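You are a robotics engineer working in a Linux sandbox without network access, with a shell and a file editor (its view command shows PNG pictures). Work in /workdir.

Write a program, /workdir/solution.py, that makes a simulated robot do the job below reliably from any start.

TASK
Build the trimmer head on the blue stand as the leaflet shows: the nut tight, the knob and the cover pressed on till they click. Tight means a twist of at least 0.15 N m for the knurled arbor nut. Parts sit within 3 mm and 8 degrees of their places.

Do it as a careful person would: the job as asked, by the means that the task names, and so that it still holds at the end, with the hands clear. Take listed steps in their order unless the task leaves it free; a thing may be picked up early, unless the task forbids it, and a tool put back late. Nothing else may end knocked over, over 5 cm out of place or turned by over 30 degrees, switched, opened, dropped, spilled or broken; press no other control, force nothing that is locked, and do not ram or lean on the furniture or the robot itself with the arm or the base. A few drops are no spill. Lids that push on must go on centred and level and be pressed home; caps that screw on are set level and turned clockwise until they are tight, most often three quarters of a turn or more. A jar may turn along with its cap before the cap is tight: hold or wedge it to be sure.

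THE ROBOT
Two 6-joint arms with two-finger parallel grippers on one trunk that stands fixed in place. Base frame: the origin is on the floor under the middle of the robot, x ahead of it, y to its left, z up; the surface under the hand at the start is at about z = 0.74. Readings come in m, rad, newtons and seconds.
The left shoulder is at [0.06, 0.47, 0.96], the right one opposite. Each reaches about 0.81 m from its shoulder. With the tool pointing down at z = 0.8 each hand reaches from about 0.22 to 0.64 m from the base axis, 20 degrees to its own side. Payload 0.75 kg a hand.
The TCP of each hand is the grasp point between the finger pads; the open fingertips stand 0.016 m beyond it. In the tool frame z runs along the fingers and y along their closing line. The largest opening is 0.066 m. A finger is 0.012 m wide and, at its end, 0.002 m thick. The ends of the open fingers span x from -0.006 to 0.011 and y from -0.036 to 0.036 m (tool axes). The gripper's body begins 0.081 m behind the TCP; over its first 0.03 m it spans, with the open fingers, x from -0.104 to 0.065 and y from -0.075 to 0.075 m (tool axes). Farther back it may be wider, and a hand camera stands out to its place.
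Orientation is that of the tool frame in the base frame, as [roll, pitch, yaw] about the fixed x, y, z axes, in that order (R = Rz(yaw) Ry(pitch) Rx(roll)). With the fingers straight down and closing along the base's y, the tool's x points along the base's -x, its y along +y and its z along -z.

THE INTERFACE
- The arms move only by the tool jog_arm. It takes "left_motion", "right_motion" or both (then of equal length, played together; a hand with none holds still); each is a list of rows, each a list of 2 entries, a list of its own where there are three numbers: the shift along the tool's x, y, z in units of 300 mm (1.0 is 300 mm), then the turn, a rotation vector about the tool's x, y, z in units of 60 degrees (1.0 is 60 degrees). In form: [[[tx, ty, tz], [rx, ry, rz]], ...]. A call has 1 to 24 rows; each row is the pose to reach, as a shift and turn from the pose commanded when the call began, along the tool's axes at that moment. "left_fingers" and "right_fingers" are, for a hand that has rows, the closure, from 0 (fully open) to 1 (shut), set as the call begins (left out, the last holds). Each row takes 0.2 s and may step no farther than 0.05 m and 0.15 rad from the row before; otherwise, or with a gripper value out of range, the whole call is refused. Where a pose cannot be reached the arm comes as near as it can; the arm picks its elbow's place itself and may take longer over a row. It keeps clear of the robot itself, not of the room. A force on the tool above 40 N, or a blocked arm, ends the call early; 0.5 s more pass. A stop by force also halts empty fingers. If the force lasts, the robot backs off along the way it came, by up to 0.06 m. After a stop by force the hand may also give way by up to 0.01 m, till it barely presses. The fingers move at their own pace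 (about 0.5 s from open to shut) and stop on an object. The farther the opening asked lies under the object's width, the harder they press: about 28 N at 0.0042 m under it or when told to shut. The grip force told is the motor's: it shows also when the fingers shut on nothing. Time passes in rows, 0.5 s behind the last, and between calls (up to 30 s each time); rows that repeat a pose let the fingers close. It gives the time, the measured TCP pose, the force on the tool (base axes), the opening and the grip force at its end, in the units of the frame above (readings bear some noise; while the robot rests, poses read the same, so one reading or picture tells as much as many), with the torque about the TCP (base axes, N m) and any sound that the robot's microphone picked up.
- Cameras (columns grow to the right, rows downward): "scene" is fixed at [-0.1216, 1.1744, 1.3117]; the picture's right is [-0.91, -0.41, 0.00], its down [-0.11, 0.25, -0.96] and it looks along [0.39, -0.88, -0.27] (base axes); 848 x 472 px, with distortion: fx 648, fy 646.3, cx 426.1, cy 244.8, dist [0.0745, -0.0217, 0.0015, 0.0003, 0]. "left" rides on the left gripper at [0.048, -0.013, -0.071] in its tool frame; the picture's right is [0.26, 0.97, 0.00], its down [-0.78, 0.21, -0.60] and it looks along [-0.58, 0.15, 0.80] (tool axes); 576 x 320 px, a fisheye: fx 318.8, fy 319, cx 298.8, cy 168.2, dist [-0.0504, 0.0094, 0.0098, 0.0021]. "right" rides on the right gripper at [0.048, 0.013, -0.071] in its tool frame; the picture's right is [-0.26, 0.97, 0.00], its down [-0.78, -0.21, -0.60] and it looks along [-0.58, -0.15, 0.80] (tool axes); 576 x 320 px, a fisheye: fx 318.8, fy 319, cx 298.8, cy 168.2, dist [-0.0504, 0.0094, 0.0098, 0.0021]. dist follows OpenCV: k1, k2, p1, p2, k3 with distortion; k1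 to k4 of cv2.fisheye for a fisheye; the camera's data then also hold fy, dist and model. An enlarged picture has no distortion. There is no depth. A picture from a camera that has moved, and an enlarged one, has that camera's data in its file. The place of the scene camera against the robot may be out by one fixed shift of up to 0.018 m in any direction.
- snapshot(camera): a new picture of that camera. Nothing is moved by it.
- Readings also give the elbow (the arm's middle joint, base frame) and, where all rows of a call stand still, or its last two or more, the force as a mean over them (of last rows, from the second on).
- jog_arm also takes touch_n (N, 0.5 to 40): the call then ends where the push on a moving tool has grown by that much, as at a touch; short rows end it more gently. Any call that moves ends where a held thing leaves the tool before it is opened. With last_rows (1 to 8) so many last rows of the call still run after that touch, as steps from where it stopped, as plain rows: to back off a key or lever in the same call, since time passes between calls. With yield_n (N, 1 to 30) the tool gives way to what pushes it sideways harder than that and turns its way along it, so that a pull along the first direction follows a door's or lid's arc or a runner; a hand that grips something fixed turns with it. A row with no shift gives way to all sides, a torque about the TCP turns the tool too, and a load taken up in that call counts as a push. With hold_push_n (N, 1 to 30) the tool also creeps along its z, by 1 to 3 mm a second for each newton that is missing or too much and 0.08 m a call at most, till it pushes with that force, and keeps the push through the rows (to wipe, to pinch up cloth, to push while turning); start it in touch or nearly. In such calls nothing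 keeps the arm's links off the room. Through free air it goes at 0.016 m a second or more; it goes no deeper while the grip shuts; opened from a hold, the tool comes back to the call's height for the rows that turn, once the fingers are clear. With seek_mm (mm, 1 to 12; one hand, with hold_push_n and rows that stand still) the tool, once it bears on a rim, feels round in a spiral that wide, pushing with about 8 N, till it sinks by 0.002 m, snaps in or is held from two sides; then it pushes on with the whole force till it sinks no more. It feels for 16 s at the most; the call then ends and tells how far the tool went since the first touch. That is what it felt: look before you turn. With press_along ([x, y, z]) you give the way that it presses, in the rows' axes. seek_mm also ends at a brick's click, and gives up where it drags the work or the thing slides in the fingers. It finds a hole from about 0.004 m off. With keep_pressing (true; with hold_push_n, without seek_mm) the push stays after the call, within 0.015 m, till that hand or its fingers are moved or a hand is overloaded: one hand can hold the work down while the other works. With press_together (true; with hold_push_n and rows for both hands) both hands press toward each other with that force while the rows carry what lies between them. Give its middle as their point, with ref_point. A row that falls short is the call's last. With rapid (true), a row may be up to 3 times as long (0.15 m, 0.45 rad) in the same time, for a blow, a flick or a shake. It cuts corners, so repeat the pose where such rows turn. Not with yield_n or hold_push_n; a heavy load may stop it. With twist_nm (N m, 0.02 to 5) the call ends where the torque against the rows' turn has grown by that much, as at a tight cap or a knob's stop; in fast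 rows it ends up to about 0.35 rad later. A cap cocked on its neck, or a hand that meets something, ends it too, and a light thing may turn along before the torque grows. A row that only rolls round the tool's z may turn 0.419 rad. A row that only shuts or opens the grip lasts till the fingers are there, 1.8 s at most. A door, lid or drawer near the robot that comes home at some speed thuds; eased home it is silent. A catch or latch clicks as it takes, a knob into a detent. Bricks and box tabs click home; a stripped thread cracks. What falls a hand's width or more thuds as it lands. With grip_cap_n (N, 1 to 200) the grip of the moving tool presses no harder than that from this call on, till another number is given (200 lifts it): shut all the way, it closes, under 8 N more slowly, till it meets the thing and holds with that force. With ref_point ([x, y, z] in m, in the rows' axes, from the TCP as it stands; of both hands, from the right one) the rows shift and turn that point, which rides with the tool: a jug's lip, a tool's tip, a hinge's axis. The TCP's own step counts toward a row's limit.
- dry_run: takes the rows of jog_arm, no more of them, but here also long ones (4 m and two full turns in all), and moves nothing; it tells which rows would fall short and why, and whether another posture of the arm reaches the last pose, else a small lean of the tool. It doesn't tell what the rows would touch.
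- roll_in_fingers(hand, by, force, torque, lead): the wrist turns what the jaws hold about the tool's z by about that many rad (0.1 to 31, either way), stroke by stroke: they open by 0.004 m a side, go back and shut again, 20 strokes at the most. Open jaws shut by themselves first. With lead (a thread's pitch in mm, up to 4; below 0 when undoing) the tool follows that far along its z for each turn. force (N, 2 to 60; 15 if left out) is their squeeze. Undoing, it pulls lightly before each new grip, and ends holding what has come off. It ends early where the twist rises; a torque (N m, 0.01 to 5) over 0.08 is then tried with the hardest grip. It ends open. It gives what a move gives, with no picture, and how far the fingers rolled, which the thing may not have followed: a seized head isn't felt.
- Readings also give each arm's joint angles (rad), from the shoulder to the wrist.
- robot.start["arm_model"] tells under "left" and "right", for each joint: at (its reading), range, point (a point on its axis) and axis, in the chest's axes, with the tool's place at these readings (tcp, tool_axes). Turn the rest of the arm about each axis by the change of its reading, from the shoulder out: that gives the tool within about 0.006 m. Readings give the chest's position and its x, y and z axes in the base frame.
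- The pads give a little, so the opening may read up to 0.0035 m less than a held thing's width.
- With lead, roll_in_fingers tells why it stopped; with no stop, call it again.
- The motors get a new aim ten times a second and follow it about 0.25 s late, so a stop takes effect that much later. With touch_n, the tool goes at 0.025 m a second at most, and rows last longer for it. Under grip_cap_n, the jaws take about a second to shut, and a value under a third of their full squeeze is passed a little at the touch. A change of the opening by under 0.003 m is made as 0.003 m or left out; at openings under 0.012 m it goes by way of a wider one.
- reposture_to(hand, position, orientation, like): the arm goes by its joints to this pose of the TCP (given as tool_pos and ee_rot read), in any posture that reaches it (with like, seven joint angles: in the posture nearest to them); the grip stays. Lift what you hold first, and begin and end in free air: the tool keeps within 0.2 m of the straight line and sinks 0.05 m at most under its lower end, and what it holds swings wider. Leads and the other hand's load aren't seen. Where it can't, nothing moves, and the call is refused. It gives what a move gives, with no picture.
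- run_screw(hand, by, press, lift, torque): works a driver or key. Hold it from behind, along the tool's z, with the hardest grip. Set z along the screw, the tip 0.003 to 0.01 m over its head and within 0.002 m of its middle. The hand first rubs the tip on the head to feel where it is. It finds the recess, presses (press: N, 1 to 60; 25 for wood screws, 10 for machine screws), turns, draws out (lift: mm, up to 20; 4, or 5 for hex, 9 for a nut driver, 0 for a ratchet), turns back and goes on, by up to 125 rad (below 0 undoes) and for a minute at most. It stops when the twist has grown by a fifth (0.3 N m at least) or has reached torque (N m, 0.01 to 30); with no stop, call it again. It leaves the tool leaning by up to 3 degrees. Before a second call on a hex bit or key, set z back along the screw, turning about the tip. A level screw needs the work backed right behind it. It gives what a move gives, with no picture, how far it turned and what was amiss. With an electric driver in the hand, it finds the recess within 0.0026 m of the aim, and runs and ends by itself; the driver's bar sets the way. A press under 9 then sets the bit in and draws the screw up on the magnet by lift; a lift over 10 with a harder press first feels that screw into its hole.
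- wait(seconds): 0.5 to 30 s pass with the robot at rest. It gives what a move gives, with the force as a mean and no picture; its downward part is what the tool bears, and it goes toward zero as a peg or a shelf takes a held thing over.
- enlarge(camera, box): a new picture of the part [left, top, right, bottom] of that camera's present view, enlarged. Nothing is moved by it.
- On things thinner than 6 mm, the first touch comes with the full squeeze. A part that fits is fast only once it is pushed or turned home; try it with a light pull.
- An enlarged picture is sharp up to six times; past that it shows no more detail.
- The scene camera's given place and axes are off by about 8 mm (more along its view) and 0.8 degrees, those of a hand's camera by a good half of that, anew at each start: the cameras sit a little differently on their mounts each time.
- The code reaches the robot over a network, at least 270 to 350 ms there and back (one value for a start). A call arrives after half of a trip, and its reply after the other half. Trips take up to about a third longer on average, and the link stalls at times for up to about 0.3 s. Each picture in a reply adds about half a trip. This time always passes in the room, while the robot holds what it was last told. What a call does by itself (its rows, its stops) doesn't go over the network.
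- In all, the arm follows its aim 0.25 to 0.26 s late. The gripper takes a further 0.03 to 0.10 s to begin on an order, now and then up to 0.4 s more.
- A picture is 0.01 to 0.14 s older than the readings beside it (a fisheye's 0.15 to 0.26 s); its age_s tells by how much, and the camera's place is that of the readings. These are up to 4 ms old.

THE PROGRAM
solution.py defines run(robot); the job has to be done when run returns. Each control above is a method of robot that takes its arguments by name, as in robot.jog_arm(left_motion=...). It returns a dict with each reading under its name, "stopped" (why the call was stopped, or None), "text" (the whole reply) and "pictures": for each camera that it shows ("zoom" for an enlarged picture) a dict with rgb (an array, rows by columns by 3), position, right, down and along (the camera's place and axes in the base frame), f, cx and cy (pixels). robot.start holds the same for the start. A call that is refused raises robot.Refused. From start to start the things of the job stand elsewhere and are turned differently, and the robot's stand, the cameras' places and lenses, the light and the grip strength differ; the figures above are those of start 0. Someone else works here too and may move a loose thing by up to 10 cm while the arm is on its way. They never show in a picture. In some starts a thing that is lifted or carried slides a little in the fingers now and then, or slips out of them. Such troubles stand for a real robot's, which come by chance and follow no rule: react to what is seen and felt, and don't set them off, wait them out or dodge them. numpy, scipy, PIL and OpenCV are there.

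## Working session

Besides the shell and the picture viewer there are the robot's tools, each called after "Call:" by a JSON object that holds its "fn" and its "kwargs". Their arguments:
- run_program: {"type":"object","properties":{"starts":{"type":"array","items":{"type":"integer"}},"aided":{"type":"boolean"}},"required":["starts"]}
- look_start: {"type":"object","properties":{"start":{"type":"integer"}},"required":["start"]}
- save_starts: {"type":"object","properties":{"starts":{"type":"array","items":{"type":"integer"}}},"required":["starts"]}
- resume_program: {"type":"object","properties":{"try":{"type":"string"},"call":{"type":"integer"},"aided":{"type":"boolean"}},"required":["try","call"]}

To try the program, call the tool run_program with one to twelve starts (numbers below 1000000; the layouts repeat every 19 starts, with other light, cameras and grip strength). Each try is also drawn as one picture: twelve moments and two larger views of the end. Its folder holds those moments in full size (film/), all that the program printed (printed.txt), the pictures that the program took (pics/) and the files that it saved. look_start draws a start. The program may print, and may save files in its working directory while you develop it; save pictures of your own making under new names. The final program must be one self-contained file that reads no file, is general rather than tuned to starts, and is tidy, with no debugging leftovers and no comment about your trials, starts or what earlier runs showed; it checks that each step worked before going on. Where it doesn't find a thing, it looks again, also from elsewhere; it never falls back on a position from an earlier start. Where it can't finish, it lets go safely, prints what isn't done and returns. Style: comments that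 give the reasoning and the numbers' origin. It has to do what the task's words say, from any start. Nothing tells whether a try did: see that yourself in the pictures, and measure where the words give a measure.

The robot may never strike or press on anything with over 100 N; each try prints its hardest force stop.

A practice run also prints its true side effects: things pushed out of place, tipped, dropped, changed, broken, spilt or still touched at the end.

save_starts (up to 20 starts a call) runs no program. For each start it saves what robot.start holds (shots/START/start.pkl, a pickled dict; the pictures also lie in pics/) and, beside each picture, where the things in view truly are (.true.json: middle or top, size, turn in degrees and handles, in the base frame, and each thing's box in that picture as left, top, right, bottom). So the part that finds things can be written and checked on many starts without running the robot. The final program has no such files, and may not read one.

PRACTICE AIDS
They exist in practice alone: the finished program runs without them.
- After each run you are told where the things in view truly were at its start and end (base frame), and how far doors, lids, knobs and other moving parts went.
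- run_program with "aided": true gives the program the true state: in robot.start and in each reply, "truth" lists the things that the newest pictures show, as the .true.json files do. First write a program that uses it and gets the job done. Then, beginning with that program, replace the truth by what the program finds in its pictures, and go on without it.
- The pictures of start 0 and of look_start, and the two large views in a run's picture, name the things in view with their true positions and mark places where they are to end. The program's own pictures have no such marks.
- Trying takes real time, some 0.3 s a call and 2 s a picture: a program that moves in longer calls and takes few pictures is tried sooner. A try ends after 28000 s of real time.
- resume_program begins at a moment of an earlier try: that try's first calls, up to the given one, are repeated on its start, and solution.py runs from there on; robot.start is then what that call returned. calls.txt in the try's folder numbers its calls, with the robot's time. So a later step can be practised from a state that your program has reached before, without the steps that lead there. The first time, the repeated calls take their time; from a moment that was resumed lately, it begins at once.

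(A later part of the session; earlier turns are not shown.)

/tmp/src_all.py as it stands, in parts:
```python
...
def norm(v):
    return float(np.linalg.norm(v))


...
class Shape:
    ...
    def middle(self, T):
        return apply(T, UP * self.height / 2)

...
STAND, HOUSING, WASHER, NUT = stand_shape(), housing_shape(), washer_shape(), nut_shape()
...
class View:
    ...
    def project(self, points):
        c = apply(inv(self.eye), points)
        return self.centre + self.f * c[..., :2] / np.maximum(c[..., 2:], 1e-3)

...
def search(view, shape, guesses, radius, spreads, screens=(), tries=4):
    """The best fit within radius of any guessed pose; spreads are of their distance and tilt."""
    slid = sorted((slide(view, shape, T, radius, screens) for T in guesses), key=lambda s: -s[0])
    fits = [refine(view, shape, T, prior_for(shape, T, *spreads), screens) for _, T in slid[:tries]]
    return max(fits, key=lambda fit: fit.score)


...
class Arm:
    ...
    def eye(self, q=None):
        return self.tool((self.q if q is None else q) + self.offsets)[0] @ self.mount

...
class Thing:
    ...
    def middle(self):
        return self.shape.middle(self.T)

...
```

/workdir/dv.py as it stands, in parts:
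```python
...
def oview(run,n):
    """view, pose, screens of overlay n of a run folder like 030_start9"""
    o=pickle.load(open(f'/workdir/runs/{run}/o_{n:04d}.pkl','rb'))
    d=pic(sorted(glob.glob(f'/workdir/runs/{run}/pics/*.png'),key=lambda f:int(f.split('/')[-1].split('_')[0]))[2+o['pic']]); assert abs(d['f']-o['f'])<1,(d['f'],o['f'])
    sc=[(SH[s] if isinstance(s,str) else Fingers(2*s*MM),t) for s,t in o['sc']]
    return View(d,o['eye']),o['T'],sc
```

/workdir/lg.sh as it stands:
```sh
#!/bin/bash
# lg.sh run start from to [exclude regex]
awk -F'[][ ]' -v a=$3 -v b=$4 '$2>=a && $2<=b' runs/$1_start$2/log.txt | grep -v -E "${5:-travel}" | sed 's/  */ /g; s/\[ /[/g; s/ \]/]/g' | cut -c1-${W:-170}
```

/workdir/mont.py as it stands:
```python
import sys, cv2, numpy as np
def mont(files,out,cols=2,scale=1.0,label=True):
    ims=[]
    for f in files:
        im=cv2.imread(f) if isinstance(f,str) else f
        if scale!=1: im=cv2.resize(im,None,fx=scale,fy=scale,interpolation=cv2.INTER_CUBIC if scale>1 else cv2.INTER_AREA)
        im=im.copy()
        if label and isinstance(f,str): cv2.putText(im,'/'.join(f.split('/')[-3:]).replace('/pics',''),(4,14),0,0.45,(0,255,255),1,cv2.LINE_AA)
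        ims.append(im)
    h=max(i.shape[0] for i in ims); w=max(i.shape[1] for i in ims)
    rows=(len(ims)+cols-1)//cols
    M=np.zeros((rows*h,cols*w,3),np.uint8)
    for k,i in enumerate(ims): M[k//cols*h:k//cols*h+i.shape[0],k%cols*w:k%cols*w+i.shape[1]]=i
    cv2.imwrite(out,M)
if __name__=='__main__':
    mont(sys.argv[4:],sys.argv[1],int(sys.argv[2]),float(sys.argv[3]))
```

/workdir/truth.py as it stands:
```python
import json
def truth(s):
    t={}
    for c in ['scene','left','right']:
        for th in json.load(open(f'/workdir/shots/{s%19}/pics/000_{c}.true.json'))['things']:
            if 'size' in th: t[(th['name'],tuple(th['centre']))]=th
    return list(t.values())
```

View /workdir/v/a.png

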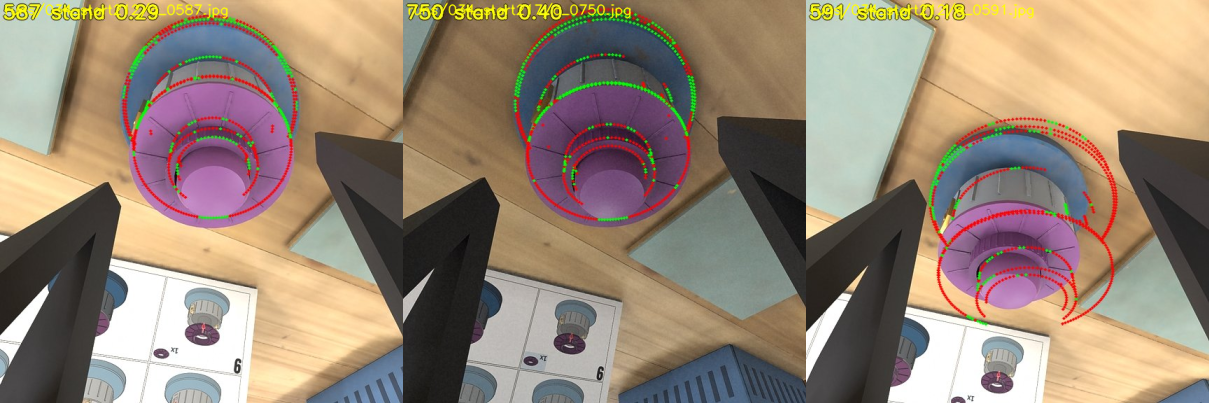

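```bash
cd /workdir && W=380 ./lg.sh 034 217 226 345 "travel|glance"; grep -h -B1 "fingers did not close" runs/034_start{242,261}/log.txt | cut -c1-100;  W=380 ./lg.sh 034 215 348 385 "travel|glance"
```

```text
[229 522] see l sta0.73/695 sta0.73/695 d [-0.3 -0.1 -0.2 -0.1 0.1 0.1] err [3.8 2.3 0.1] tilt 0/0 yaw 85/-96 
[230 522] see l nut0.79/144 d [-1. 0.5 1.6 0.1 -0.2 -0.] err [2.8 2.9 2.] tilt 0/0 yaw 18/-107 
[230 522] ## T9.0
[235 540] see r sta0.75/440 sta0.75/440 d [0.1 0.7 0.1 0. -0.1 -0.3] err [3.8 3. 0.1] tilt 0/0 yaw 85/-96 
[243 560] lower |[0.6 0.2 18.5] F-1 |[-0.5 0.3 16.2] F1 |[-0.3 0. 11.3] F1 |[-1.9 -1.7 7.2] F2 |[-0.5 0.2 4.2] F2 |[-0.6 -0.5 0.1] F1
[244 562] roll -2.7 q -2.70 True [-0.4 0.1 0.3] M [2. -2. -11.] w 32.0
[245 564] grip 18.5 33.2 [1.7 2.2 -0.9]
[246 568] roll 2.7 q 2.69 True [0.3 -0.1 1.3] M [-3. -5. 11.] w 18.7
[248 570] stroke False -55.0 0.795
[249 574] roll -2.7 q -2.70 True [0.3 -0.4 -1.7] M [-7. 5. -5.] w 28.6
[250 576] grip 18.5 33.0 [0. -0.3 -0.9]
[251 580] roll 2.7 q 2.70 True [0.7 -0. 1.] M [-4. 7. 4.] w 18.5
[253 582] stroke False -6.0 0.795
[254 586] roll -2.7 q -2.70 True [-0.7 -1.8 -1.4] M [7. -3. -11.] w 28.6
[255 588] grip 18.7 32.8 [-2.9 -3. -1.]
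[256 591] roll 2.7 q 2.70 True [3.5 0.6 3.6] M [1. -7. 8.] w 18.7
[258 593] stroke False -116.0 0.783
[259 597] roll -2.7 q -2.70 True [0.5 -0.7 -0.2] M [6. 1. -7.] w 27.8
[260 599] grip 9.1 33.1 [-5.9 -6.6 0.7]
[260 599] ## !260 fingers missed the nut!
[261 599] stroke None -116.0 0.783
[266 610] see r sta0.70/676 sta0.70/676 d [-0.5 -1.1 -0.8 -0.2 0. 0.2] err [3.4 2. -0.7] tilt 0/0 yaw 85/-96 
[267 610] see r nut0.16/152 nut0.58/130 nut0.35/126 d [17.5 27. -12.2 0.1 -0. -17.7] err [1.9 1. 0.9] tilt 0/180 yaw -0/-116 
[267 610] ## nut:r20
[269 619] see r nut0.61/153 nut0.61/154 nut0.57/16 d [0.7 0.8 -0.4 -0. 0.1 -0.] err [2.6 1.7 0.5] tilt 0/180 yaw -0/-116 
[281 651] lower |[-0.5 0.4 16.1] F-2 |[-1. 0.1 13.2] F2 |[-0.3 -0. 11.2] F1 |[-1.4 -1.6 7.] F1 |[-0.7 -0.4 6.2] F1 |[-0.8 -1.1 2.9] F1 |[0.3 -0.3 2.5] F1 |[-0.4 0.4 0.3] F2 |[-0.5 0.7 -1.9] F3 |[0.4 0.1 -4.] F2
[282 652] grip 18.5 32.4 [0.5 0.9 0.7]
[284 654] held nut0.54/129 nut0.54/128 d [0.9 0.2 0.5 -0.8 0.5 0.3] w 18.5 err [3. 2.3 -1.4] tilt 2/179 yaw 0/-116
[284 654] ## >21
[286 658] see r sta0.63/340 sta0.65/339 sta0.43/437 sta0.65/350 d [1. 1.9 0.9 0.4 0. 1.7] err [4.4 3.7 0.2] tilt 0/0 yaw 87/-96 
[288 662] held nut0.53/128 nut0.54/129 d [0. 0. -0. 0. 0. -0.] w 18.5 err [3.1 1.6 -0.1] tilt 0/180 yaw 7/-109
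[298 696] lower |[0.1 -0.3 12.4] F-1 |[-0.6 0.3 10.2] F2 |[-0.7 -1.1 7.4] F0 |[-1.6 -0.2 6.5] F1 |[-0. 0.4 4.8] F2 |[0. 1. 4.2] F3 |[1.6 1.7 4.2] F6* |[1.3 2.9 4.] F7* |[1.3 3.3 4.1] F5* |[0.8 3.6 4.2] F5*
[299 698] ## !299 nut stops 4 mm above its s!
[300 698] held nut0.52/125 nut0.53/129 d [0.1 -0. -0. -0.1 0.9 0.] w 18.5 err [2.7 2.3 -0.5] tilt 0/180 yaw 8/-108
[300 698] ## _22
[302 703] held nut0.50/125 nut0.50/129 d [0. -0. -0. 0. 0.1 -0.] w 18.5 err [3. 0.7 -0.8] tilt 0/179 yaw 28/-89
[314 733] lower |[0.4 -0.3 12.7] F-2 |[-0.6 0. 11.9] F2 |[0.6 0.7 10.3] F2 |[0.8 1.2 10.3] F2 |[1. 0.3 7.1] F1 |[0.5 0.7 6.1] F1 |[1.1 1.2 5.5] F1 |[0.3 0.9 3.] F1 |[-0.2 -0. 1.1] F0 |[0.8 1.4 0.7] F2 |[1. 2. -0.3] F3 |[1.2 2.3 -0.3] F5
[321 753] see l nut0.63/152 nut0.65/151 nut0.43/155 d [-0.6 0.4 1.5 -0.8 1.1 0.] err [2.3 0.9 1.2] tilt 0/180 yaw 28/-89 
[321 753] ## nut:r10
[327 772] see r nut0.61/157 nut0.62/154 nut0.32/149 d [-0. -0.4 -1.4 -0.1 0. 0.] err [2.3 0.5 -0.3] tilt 0/180 yaw 28/-89 
[340 803] lower |[-0. 0.3 23.7] F-0 |[0.1 0. 21.5] F2 |[0.2 0.2 19.1] F1 |[-0.3 -0.6 15.8] F2 |[-0.9 0.1 13.4] F2 |[-0.7 -0.3 10.7] F1 |[-0.6 -0.4 7.6] F1 |[-0.1 -0.6 3.7] F2 |[-0. -0.9 0.3] F2 |[0.4 0.1 0.6] F1 |[-1.1 -1.5 -3.1] F1
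[341 805] grip 18.7 33.2 [1.1 1.6 -0.2]
[343 807] held nut0.63/128 nut0.63/128 d [0.1 0.1 0.2 -0.5 0.5 0.1] w 18.7 err [2. 1.3 -0.2] tilt 1/179 yaw 27/-89
[343 807] ## >11
[345 810] see r sta0.72/345 sta0.71/348 d [-0.8 -1.9 -1.1 -0.2 0.1 -0.4] err [3.7 1.9 -0.9] tilt 0/0 yaw 86/-96 
[136 344]   grip 6.2 32.9 [ 9.7 -4.2 -0.4]
[137 346] ## !137 fingers did not close on t!
--

[968 2302] LINE  shover40[-79  70] hou:l44 !137 fingers did not close on t! hou:l45 !158 housing sli
--
[131 330]   grip 6.9 31.6 [-2.9  1.4  1.4]
[132 332] ## !132 fingers did not close on t!
--
[611 1399]   travel l [ 310.  470. 1030.] miss [ 0.9  0.3 -1.4] drift [ 0. -6.  0. -1. -1.  5.]
[611 1399] LINE  shover40[-79  60] hou:l44 !132 fingers did not close on t! hou:l45 >51+ was:l10 >11
[349 841] held eye0.78/133 d [-0.1 0.1 -0. 0.5 -0. 0.1] w 8.7 err [-5.4 -0.7 -0.8] tilt 0/0 yaw 116/-65
[349 841] ## >40
[351 846] see l sta0.78/348 sta0.80/362 d [-0.2 0.1 0.8 0.1 0.1 7.3] err [-3.6 -0.5 -1.] tilt 0/0 yaw -154/17 
[352 846] member hou0.85/210 d [0.1 -0.1 -0.2 -0.2 0. -0.5]
[354 850] held eye0.71/133 d [0. -0.1 -0.1 0.2 -0.4 0.1] w 8.7 err [-4. -0.5 -0.2] tilt 1/2 yaw -156/24
[361 877] lower |[0. 0.7 31.8] F-0 |[0.3 0.9 29.4] F2 |[0.9 0.4 29.3] F4 |[2.3 -1. 29.3] F5* |[3.1 -0.7 29.4] F5* |[5. -0.4 29.5] F6* |[5.1 0. 29.4] F7*
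[362 878] ## !362 eyelet stops 29 mm above i!
[363 878] held eye0.71/132 d [0. 0.1 0.2 -0.2 0.6 -0.5] w 8.7 err [-2.4 -0.6 -0.8] tilt 2/2 yaw -155/24
[363 878] ## >40
[365 881] see l sta0.78/377 sta0.78/378 d [-0. 0.1 0.1 -0. -0. -0.5] err [-3.6 -0.4 -0.8] tilt 0/0 yaw -154/17 
[366 881] member hou0.81/217 d [0.2 0. -0.2 -0.1 -0.1 -0.3]
[368 885] held eye0.70/133 d [-0. 0. -0. -0.1 -0. -0.1] w 8.7 err [-3.8 -1.2 -0.5] tilt 1/1 yaw -156/23
```

```bash
cd /workdir && cat > st1.py <<'E'
import glob,re,sys,numpy as np
for d in sorted(glob.glob('runs/03[234]_*')):
    ey=0; out=[]; zs=[]; dz=[]; prev=None; held=False
    for l in open(d+'/log.txt'):
        if 'MOUNTED eyelet' in l: ey+=1
        if '## >' in l: held=True
        m=re.search(r'^\[(\d+).*see . sta.*yaw (-?\d+)/(-?\d+)',l)
        if m:
            e=(int(m[2])-int(m[3])+90)%180-90
            if ey<2 and abs(e)>3: out.append(f"{m[1]}{'h'*held}:{e}")
            held=False
        m=re.search(r'roll (-?[\d.]+) q \S+ \w+ \[(.*?)\]',l)
        if m:
            z=float(m[2].split()[2])
            if float(m[1])>0: dz.append(round(z-prev,1))
            prev=z
        m=re.search(r'stroke \w+ \S+ (\S+)',l)
        if m: zs.append(round(float(m[1])*1000)-786)
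    print(d[5:],' '.join(out),'|',''.join(str(max(z,0)) for z in zs),dz[:4])
E
python3 st1.py
```

```text
032_start0 113:-4 | 8654210000 [-1.2, -0.6, -1.0, -1.0]
032_start1  | 8654210000 [-0.8, -1.0, -1.2, -0.8]
032_start12  | 8654210000 [-0.9, -0.9, -0.9, -0.6]
032_start14  |  []
032_start16  | 8654210000 [-1.7, -1.2, -1.2, -0.9]
032_start17  | 8654310000 [-0.7, -0.7, -0.9, -0.9]
032_start2  | 8654210000 [-1.2, -1.1, -0.8, -1.1]
032_start3  | 8654310000 [-0.7, -0.8, -0.9, -0.9]
032_start5 238h:8 250:8 253:8 313:9 | 865421000 [-1.3, -0.7, -0.8, -0.7]
032_start6 361:4 | 8654210000 [-1.1, -0.9, -0.8, -0.5]
032_start7  | 8654210000 [-1.3, -0.8, -0.5, -0.8]
032_start8  | 8654310000 [-1.2, -0.6, -0.6, -0.8]
033_start194  | 8654210000 [-1.4, -1.1, -0.5, -1.0]
033_start199  | 8654310000 [-0.8, -0.6, -1.0, -1.1]
033_start200  | 865421000 [-1.0, -0.5, -1.0, -1.0]
033_start201  | 865421000000 [-1.0, -1.1, -0.7, -1.1]
033_start202  | 8654210000 [-0.7, -0.7, -1.0, -0.9]
033_start203  | 8654310000 [-1.2, -1.3, -1.1, -0.9]
033_start204 243:5 | 8654310000 [-0.4, -0.8, -0.6, -0.3]
033_start205  | 8654310000 [-0.7, -1.1, -1.0, -1.0]
033_start208  | 8654310000 [-1.1, -1.3, -0.8, -1.4]
033_start219  | 8654310000 [-0.9, -0.9, -0.6, -0.9]
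033_start223  | 865421000 [-0.6, -1.1, -0.4, -1.0]
033_start227  | 8654210000 [-0.9, -1.2, -1.0, -0.9]
034_start209 104:-4 | 8654210000 [-1.1, -1.2, -1.0, -1.0]
034_start210  | 8654310000 [-0.8, -0.9, -0.9, -0.7]
034_start211  | 865421000 [-1.3, -1.1, -1.3, -1.1]
034_start212  | 865421000 [-1.0, -0.9, -0.7, -1.0]
034_start214  | 8654210000 [-1.1, -1.4, -1.2, -1.3]
034_start215 351h:9 365h:9 | 865421000 [-0.6, -1.1, -0.1, -0.7]
034_start216  | 8654310000 [-0.8, -1.0, -1.1, -0.5]
034_start217  | 99008654210000 [1.0, 2.7, 5.0, -1.1]
034_start225  | 8654210000 [-1.3, -1.3, -1.1, -1.4]
034_start226  | 8654310000 [-1.5, -1.0, -0.9, -1.3]
034_start242  | 8654310000 [-0.7, -0.7, -0.7, -1.0]
034_start261  | 8654210000 [-1.2, -1.1, -0.7, -1.1]
```

```bash
cd /workdir && python3 - <<'E'
from dv import *
ims=[]
for n in 230,267,321,343:
    v,T,sc=oview('034_start217',n); uv=v.project(NUT.middle(T)).astype(int); r=int(v.f*.02/norm(NUT.middle(T)-v.eye[:3,3]))
    im=np.pad(v.rgb[:,:,::-1],((300,300),(300,300),(0,0)))[300+uv[1]-r:300+uv[1]+r,300+uv[0]-r:300+uv[0]+r]; ims.append(cv2.resize(im,(300,300),interpolation=cv2.INTER_CUBIC))
cv2.imwrite('v/a.png',np.hstack(ims))
E
```

```text
(no output)
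```

View /workdir/v/a.png

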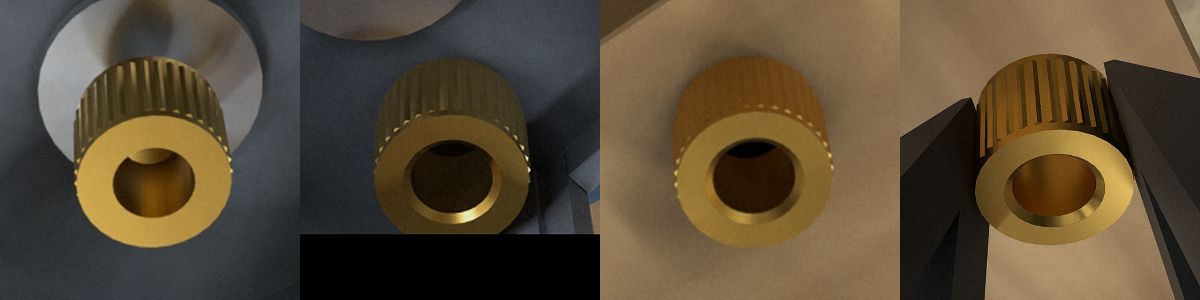

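```bash
cd /workdir && wc -l src/*
```

```text
   114 src/00_head.py
   149 src/10_shape.py
   218 src/15_parts.py
   259 src/20_fit.py
    91 src/25_colour.py
   392 src/30_arm.py
    48 src/40_calibrate.py
    96 src/50_terrain.py
   158 src/60_plan.py
   301 src/70_bench.py
   350 src/80_job.py
  2176 total
```

```bash
cd /workdir && cat src/00_head* src/10_shape* src/15_parts*
```

```text
"""Builds the trimmer head on the blue stand.

The leaflet's order: housing on the stand's key, washer, nut, two eyelets, spring,
spool, knob, cover.

The arms read their pose several degrees wrong and their joints stick, while the fits
have about a millimetre of play. So each part has an edge model that is fitted to
enlarged pictures of the hand cameras, and each grasp and each fit is steered by where
part, fingers and seat lie to one another in such pictures.

Poses are 4 x 4 matrices in metres and radians; the part models are in millimetres.
"""
from collections import namedtuple
from contextlib import suppress
from functools import cached_property
from itertools import product

import cv2
import numpy as np
from scipy.optimize import least_squares
from scipy.spatial.transform import Rotation

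MM = 1e-3
DEG = np.pi / 180
UP = np.array([0.0, 0.0, 1.0])
TABLE = 0.74


class Trouble(Exception):
    """A step did not work out; the text says what was seen or felt."""


# ----------------------------------------------------------------------------- poses

def rot(v):
    """Rotation matrix of a rotation vector."""
    return cv2.Rodrigues(np.asarray(v, float))[0]


def rotvec(R):
    return Rotation.from_matrix(R).as_rotvec()


def pose(R=None, p=(0, 0, 0)):
    T = np.eye(4)
    T[:3, 3] = p
    if R is not None:
        T[:3, :3] = R
    return T


def inv(T):
    return pose(T[:3, :3].T, -T[:3, :3].T @ T[:3, 3])


def apply(T, points):
    return np.asarray(points) @ T[:3, :3].T + T[:3, 3]


def shift(x=0.0, y=0.0, z=0.0):
    return pose(None, (x, y, z))


def spin(angle):
    return pose(rot(UP * angle))


def raised(T, height):
    return shift(z=height) @ T


def norm(v):
    return float(np.linalg.norm(v))


def unit(v):
    return np.asarray(v, float) / max(norm(v), 1e-12)


def wrap(angle, period=2 * np.pi):
    return (angle + period / 2) % period - period / 2


def between(a, b):
    """The angle between two directions."""
    return float(np.arccos(np.clip(unit(a) @ unit(b), -1, 1)))


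def swing(a, b):
    """The least rotation that takes direction a to direction b."""
    return rot(unit(np.cross(a, b)) * between(a, b))


def heading(v):
    return float(np.arctan2(v[1], v[0]))


def flat(angle):
    return np.array([np.cos(angle), np.sin(angle), 0.0])


def levelled(T):
    return shift(*T[:3, 3]) @ spin(heading(T[:, 0]))


def nudged(T, d):
    """T shifted by d[:3] and turned about its own origin by d[3:], both in outer axes."""
    return pose(rot(d[3:]) @ T[:3, :3], T[:3, 3] + d[:3])


def gap(A, B):
    """The d for which nudged(A, d) is B."""
    return np.r_[B[:3, 3] - A[:3, 3], rotvec(B[:3, :3] @ A[:3, :3].T)]


# ----------------------------------------------------------------------- part models

# How a part can rest on a flat top, as turns from upright.
UPRIGHT, UPSIDE_DOWN = np.eye(3), rot([0, np.pi, 0])
ON_X = [rot([0, side * np.pi / 2, 0]) for side in (1, -1)]
ON_Y = [rot([side * np.pi / 2, 0, 0]) for side in (1, -1)]


class Shape:
    """The edges that a part shows in a picture, and the solids that it is made of (mm).
    Its origin is the middle of its underside."""

    def __init__(self, name, colour, spacing, fold=0, rests=(UPRIGHT,)):
        self.name, self.colour, self.rests = name, colour, rests
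        self.spacing = spacing      # between the sampled points of an edge
        self.fold = fold            # how often its look repeats round its z; 0 for always
        self.round = fold < 2       # it may be gripped and seated at any turn
        self.either_end = False     # it may be seated with either end up
        self.sure = 0.5             # true fits score 0.6 to 0.9, chance ones up to 0.4
        self.points = np.zeros((0, 3))
        self.tangents = np.zeros((0, 3))
        self.walls = []             # (r, low z, high z): their outlines depend on the view
        self.brows = []             # rounded rims (r, z), which show only as an outline
        self.tubes = []             # (inner r, outer r, low z, high z)
        self.boxes, self.cuts = [], []

    @cached_property
    def height(self):
        return max([tube[3] for tube in self.tubes] + [hi[2] for _, hi in self.boxes]) * MM

    @cached_property
    def radius(self):
        return max([tube[1] for tube in self.tubes] + [norm(hi[:2]) for _, hi in self.boxes]) * MM

    @cached_property
    def extent(self):
        """The radius of a ball round the middle that holds the part."""
        return float(np.hypot(self.radius, self.height / 2))

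    @cached_property
    def skin(self):
        """Points of the surface, a millimetre apart, in metres."""
        r, h = int(self.radius / MM) + 2, int(self.height / MM) + 3
        grid = np.mgrid[-r:r + 1, -r:r + 1, -1:h].transpose(1, 2, 3, 0).astype(np.float32)
        solid = self.holds(grid, 0.4)
        core = np.all([np.roll(solid, step, axis) for step, axis in product((1, -1), range(3))], 0)
        return grid[solid & ~core] * MM

    @cached_property
    def lumps(self):
        """Sets of points whose convex hulls make up the silhouette."""
        return [self.skin[::11]]

    def middle(self, T):
        return apply(T, UP * self.height / 2)

    def centred(self, R, middle):
        """The pose with this turn and this middle."""
        return pose(R, middle) @ shift(z=-self.height / 2)

    def flipped(self, T):
        return self.centred(T[:3, :3] @ UPSIDE_DOWN, self.middle(T))

    def drop(self, R):
        """How far the lowest point lies under the middle when the part is turned by R."""
        return float(R[2, 2] * self.height / 2 - (self.skin @ R[2]).min())

    def rested(self, T):
        """T set exactly as the part rests on a flat top; None if it is tilted beyond a fit's error."""
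        for rest in self.rests:
            up = T[:3, :3] @ rest[2]
            if self.round and abs(rest[2, 2]) < 0.5:
                up = UP - T[:3, 2] * T[2, 2]
            if between(up, UP) < 4 * DEG:
                return self.centred(swing(up, UP) @ T[:3, :3], self.middle(T))
        return None

    def nearest(self, seat, T):
        """Of the poses that are as good as seat, the one nearest to T."""
        if self.either_end and T[:3, 2] @ seat[:3, 2] < 0:
            seat = self.flipped(seat)
        D = inv(seat) @ T
        turn = np.arctan2(D[1, 0] - D[0, 1], D[0, 0] + D[1, 1])
        return seat @ spin(turn if self.round else turn - wrap(turn, np.pi))

    # --- edges

    def add(self, points, tangents):
        self.points = np.vstack([self.points, points])
        self.tangents = np.vstack([self.tangents, tangents])

    def ring(self, r, z, keep=None):
        n = max(12, int(2 * np.pi * round(r) / self.spacing))
        a = (np.arange(n) + 0.5) * 2 * np.pi / n
        if keep:
            a = a[keep(a)]
        self.add(np.c_[r * np.cos(a), r * np.sin(a), 0 * a + z], np.c_[-np.sin(a), np.cos(a), 0 * a])

    def path(self, *corners):
        for a, b in zip(np.array(corners, float), np.array(corners[1:], float)):
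            n = max(2, int(round(norm(b - a)) / self.spacing))
            self.add(a + np.outer((np.arange(n) + 0.5) / n, b - a), np.tile(unit(b - a), (n, 1)))

    def rectangle(self, x, y, z):
        self.path((x, y, z), (-x, y, z), (-x, -y, z), (x, -y, z), (x, y, z))

    def edges(self, eye):
        """Edge points and their directions for a camera at eye (part frame, mm)."""
        points, tangents = [self.points], [self.tangents]
        for r, z0, z1 in self.walls:
            if norm(eye[:2]) > 1.15 * r:
                n = max(2, int(round(z1 - z0) / self.spacing))
                z = z0 + (np.arange(n) + 0.5) / n * (z1 - z0)
                for side in (-1, 1):
                    a = heading(eye) + side * np.arccos(r / norm(eye[:2]))
                    points.append(r * flat(a) + np.outer(z, UP))
                    tangents.append(np.tile(UP, (n, 1)))
        for r, z in self.brows:
            a = np.arange(0, 2 * np.pi, self.spacing / r)
            a = a[eye[0] * np.cos(a) + eye[1] * np.sin(a) < r]
            points.append(np.c_[r * np.cos(a), r * np.sin(a), 0 * a + z])
            tangents.append(np.c_[-np.sin(a), np.cos(a), 0 * a])
        return np.vstack(points), np.vstack(tangents)

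    # --- solids

    def holds(self, P, grow=0.0):
        """Which points (part frame, mm) lie in the part, grown by so much."""
        r, z = np.hypot(P[..., 0], P[..., 1]), P[..., 2]
        inside = np.zeros(r.shape, bool)
        for r0, r1, z0, z1 in self.tubes:
            inside |= (r >= r0 - grow * (r0 > 0)) & (r < r1 + grow) & (z > z0 - grow) & (z < z1 + grow)
        for lo, hi in self.boxes:
            inside |= in_box(P, lo, hi, grow)
        for lo, hi in self.cuts:
            inside &= ~in_box(P, lo, hi, -grow)
        return inside

    def hides(self, P, grow):
        return self.holds(P, grow)


def in_box(P, lo, hi, grow):
    inside = True
    for k in range(3):
        inside = inside & (P[..., k] > lo[k] - grow) & (P[..., k] < hi[k] + grow)
    return inside


# The sizes below were measured by fitting the models to pictures taken from many sides.

def stand_shape():
    s = Shape("stand", "blue", 2.5, fold=2)
    for r, z in (65.7, 2), (65.7, 14), (63.7, 16), (20.75, 16), (20.75, 29.4), (20.3, 30):
        s.ring(r, z)
    s.walls = [(20.75, 16, 29.4)]
    s.spacing = 1.2
    s.ring(3.95, 51.45)
    for x, y, z in (11, 5.95, 30), (11, 5.95, 33.4), (9.95, 4.95, 34.4):     # the key
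        s.rectangle(x, y, z)
    s.tubes = [(0, 65.7, 0, 14), (0, 63.7, 0, 16), (0, 20.75, 0, 29.4), (0, 20.3, 0, 30),
               (0, 5, 0, 50.4), (0, 3.95, 0, 51.45)]
    s.boxes = [((-11, -5.95, 0), (11, 5.95, 33.4)), ((-9.95, -4.95, 0), (9.95, 4.95, 34.4))]
    return s


def housing_shape():
    """A cup with the key's hole in its floor and a slot at either end of its x."""
    s = Shape("housing", "grey", 2.2, fold=2)
    for r, z in (47.8, 42), (44.9, 42), (47.75, 0), (43.8, 5):
        s.ring(r, z, keep=lambda a: np.abs(np.sin(a)) > 0.3)
    s.spacing = 1.3
    for z in 0, 5:
        s.rectangle(11.4, 6.43, z)
    for x in -47.3, -43.35, 43.35, 47.3:
        s.path((x, 6.35, 39), (x, 6.35, 12.9), (x, -6.35, 12.9), (x, -6.35, 39))
    s.tubes = [(0, 47.75, 0, 5), (44.9, 47.75, 0, 42), (43.8, 47.75, 0, 40.5)]
    s.cuts = [((-11.4, -6.43, -5), (11.4, 6.43, 6)), ((-60, -6.35, 12.9), (60, 6.35, 60))]
    return s


def washer_shape():
    s = Shape("washer", "grey", 1.0, rests=(UPRIGHT, UPSIDE_DOWN))
    s.either_end = True
    for r, z in (15.9, 3), (15.9, 0), (5.4, 3), (5.4, 0.65):
        s.ring(r, z)
    s.tubes = [(5.4, 15.9, 0.6, 3), (6, 15.9, 0, 3)]
    return s


def nut_shape():
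    s = Shape("nut", "brass", 0.9, rests=(UPRIGHT, UPSIDE_DOWN, *ON_X))
    s.either_end = True
    for r, z in (9.87, 16), (10.16, 1.05), (5.26, 16), (5.26, 1.05):
        s.ring(r, z)
    s.walls = [(10.16, 1, 15)]
    s.tubes = [(5.26, 10.16, 1, 15), (5.26, 9.87, 1, 16), (6.3, 9.2, 0, 16)]
    return s


def eyelet_shape():
    """An H in section; its two faces look along x, and its grooves widen at the bottom."""
    s = Shape("eyelet", "brass", 0.9, fold=2, rests=(UPRIGHT, UPSIDE_DOWN, *ON_X, *ON_Y))
    a = np.arange(20) * np.pi / 10
    for i in 1, -1:
        s.path((i * 5, -9, 20), (i * 5, 9, 20))
        s.path((-2.45, i * 6, 20), (2.45, i * 6, 20))
        s.path((i * 5, -9, 0), (i * 5, 9, 0), (i * 3.3, 9, 0), (i * 3.3, -9, 0), (i * 5, -9, 0))
        for j in 1, -1:
            s.path((i * 5, j * 9, 0), (i * 5, j * 9, 20), (i * 2.45, j * 9, 20), (i * 2.45, j * 6, 20))
            s.path((i * 2.45, j * 9, 20), (i * 2.45, j * 9, 1.5))
        for r in 2.4, 4.8:      # the boss on the face and the dark hole in it
            s.add(np.c_[0 * a + i * 5.65, r * np.cos(a), 10 + r * np.sin(a)],
                  np.c_[0 * a, -np.sin(a), np.cos(a)])
    s.rectangle(2.45, 5.2, 0)
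    s.boxes = [((-5, -9, 0), (-3.3, 9, 20)), ((3.3, -9, 0), (5, 9, 20)),
               ((-5, -9, 1.5), (-2.45, 9, 20)), ((2.45, -9, 1.5), (5, 9, 20)),
               ((-5, -6, 1.5), (5, 6, 20)), ((-2.45, -5.2, 0), (2.45, 5.2, 20))]
    return s


class Spring(Shape):
    """Six turns of wire, closer at the ends. Its edges are the wire's two outlines."""

    RADIUS, WIRE = 12.35, 0.95
    TURNS, HEIGHTS = [0, 1, 5, 6], [1.05, 3.2, 24.8, 26.95]

    def __init__(self):
        super().__init__("spring", "wire", 3, fold=1, rests=(UPRIGHT, UPSIDE_DOWN, *ON_X))
        self.either_end = True
        self.sure = 0.33    # the shiny wire mirrors what is behind it, so fewer edges show
        t = (np.arange(150) + 0.5) / 25
        a = 2 * np.pi * t
        wire = np.c_[self.RADIUS * np.cos(a), self.RADIUS * np.sin(a), np.interp(t, self.TURNS, self.HEIGHTS)]
        self.add(wire, [unit(d) for d in np.gradient(wire, axis=0)])
        self.tubes = [(self.RADIUS - self.WIRE, self.RADIUS + self.WIRE, 0, 28)]

    def edges(self, eye):
        aside = np.cross(self.tangents, eye - self.points)
        aside *= self.WIRE / np.linalg.norm(aside, axis=1, keepdims=True)
        return np.vstack([self.points + aside, self.points - aside]), np.vstack([self.tangents] * 2)

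    def hides(self, P, grow):
        near = self.holds(P)
        x, y, z = P[near].T
        turns = (np.arctan2(y, x) / (2 * np.pi) % 1)[:, None] + np.arange(6)
        rise = np.abs(z[:, None] - np.interp(turns, self.TURNS, self.HEIGHTS)).min(1)
        near[near] = np.hypot(np.hypot(x, y) - self.RADIUS, rise) < self.WIRE + grow / 3
        return near


def spool_shape():
    s = Shape("spool", "black", 2)
    for r, z in (37.8, 0.2), (37.8, 3), (37.8, 18.1), (37.8, 21), (18.85, 21), (18.85, 41.5):
        s.ring(r, z)
    s.walls = [(18.85, 21, 41.5)]
    s.spacing = 1.3
    for r, z in (7.86, 41.5), (7.86, 48.35), (6.46, 50):      # the peg
        s.ring(r, z)
    s.tubes = [(0, 37.8, 0, 3), (0, 33, 0, 21), (0, 37.8, 18.1, 21), (0, 18.85, 0, 41.5),
               (0, 7.86, 0, 48.35), (0, 6.46, 0, 50)]
    return s


def knob_shape():
    s = Shape("knob", "purple", 1.5)
    s.ring(16.76, 20.7)
    s.ring(19.73, 0.9)
    s.walls, s.brows = [(19.73, 1, 15.7)], [(19.73, 15.7)]
    s.tubes = [(0, 19.73, 0.9, 15.7), (0, 16.76, 0, 20.7)]
    return s


def cover_shape():
    s = Shape("cover", "purple", 2)
    for r, z in (48.8, 8.4), (48.8, 10), (26.35, 10), (26.35, 24), (21.3, 24), (21.3, 8.4):
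        s.ring(r, z)
    s.walls = [(26.35, 10, 24)]
    s.tubes = [(21.3, 48.8, 8.4, 10), (21.3, 26.35, 8.4, 24), (41, 43.5, 0, 9)]
    return s


def slab(name, x, y, z):
    s = Shape(name, None, 1, fold=2)
    s.boxes = [((-x / 2, -y / 2, 0), (x / 2, y / 2, z))]
    return s


STAND, HOUSING, WASHER, NUT = stand_shape(), housing_shape(), washer_shape(), nut_shape()
EYELET, SPRING, SPOOL, KNOB, COVER = eyelet_shape(), Spring(), spool_shape(), knob_shape(), cover_shape()
# The parts lie on and round two green boards; the washer lies across a batten on one of them.
BOARD_TOP = TABLE + 9 * MM
BATTEN = slab("batten", 10, 44, 8)
LANE = slab("lane", 170, 170, 12)       # room that is kept free round the stand


class Head(Shape):
    """The stand with the parts that sit on it: (shape, pose on the stand) pairs. Guests are
    parts whose seating is still to be seen; they only hide the others."""

    def __init__(self, members, guests=()):
        # Only the key and the empty slots show how the head is turned.
        super().__init__("stand", "blue", 1, fold=2 * ([shape for shape, _ in members].count(EYELET) < 2))
        self.members, self.solids = members, [*members, *guests]
        self.radius = STAND.radius
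        self.skin = np.vstack([apply(T, shape.skin) for shape, T in self.solids])
        self.height = self.skin[:, 2].max()

    def place(self, shape):
        return next(T for member, T in self.members if member is shape)

    def edges(self, eye):
        points, tangents = [], []
        for shape, T in self.members:
            if shape in (STAND, HOUSING, COVER):    # the others are small or sit loosely
                P, D = shape.edges(apply(inv(T), eye * MM) / MM)
                points.append(apply(T, P * MM) / MM)
                tangents.append(D @ T[:3, :3].T)
        return np.vstack(points), np.vstack(tangents)

    def hides(self, P, grow):
        near = (np.hypot(P[..., 0], P[..., 1]) < self.radius / MM + 1) & (P[..., 2] < self.height / MM + 1)
        Q = P[near] * MM
        near[near] = np.any([shape.hides(apply(inv(T), Q) / MM, grow) for shape, T in self.solids], 0)
        return near


class Fingers(Shape):
    """Both fingers at an opening (m), in the frame of their tips: two hollow wedges."""

    def __init__(self, opening):
        super().__init__("fingers", "black", 1.3, fold=1)
        self.half = opening / MM / 2
        self.height, self.extent = 0, 0.12
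        for side in (-1, 1):
            def corner(x, z, out=0.0):
                return x, side * (self.half + out - 0.097 * z), z
            self.path(corner(-22.65, -51), corner(-5.05, 0), corner(5.05, 0), corner(14.25, -46))
            self.path(corner(-12.61, -51), corner(-1.08, -17.78), corner(4.62, -46))
            self.path(corner(5.05, 0, 1.65), corner(14.53, -46, 16.95))

    @staticmethod
    def section(back):
        """A wedge's bounds in x, and in y outward from the pad, so far behind its tip."""
        return -5.05 - 0.345 * back, 5.05 + 0.2 * back, 0.097 * back, 1.65 + 0.38 * back

    @cached_property
    def skin(self):
        back = np.r_[0:60:2.5, 60:100:8]
        far, near, inner, outer = self.section(back)
        near = near + np.interp(back, [42, 55, 75, 100], [0, 15, 12, 0])       # the knuckle
        lines = [(x, y) for x in (far, near) for y in (inner, outer)] + [(0 * back, outer)]
        return np.vstack([np.c_[x, side * (self.half + y), -back] for side in (-1, 1) for x, y in lines]) * MM

    @cached_property
    def lumps(self):
        _, y, z = self.skin.T
        return [self.skin[(side * y > 0) & half] for side in (-1, 1) for half in (z > -0.043, z < -0.042)]

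    def holds(self, P, grow=0.0):
        x, y, back = P[..., 0], np.abs(P[..., 1]) - self.half, -P[..., 2]
        far, near, inner, outer = self.section(back)
        wedge = (x > far - grow) & (x < near + grow)
        knuckle = np.hypot(x - 16, back - 60) < 15 + grow
        return (back > -grow) & (back < 100) & (wedge | knuckle) & (y > inner - grow) & (y < outer + grow)
```

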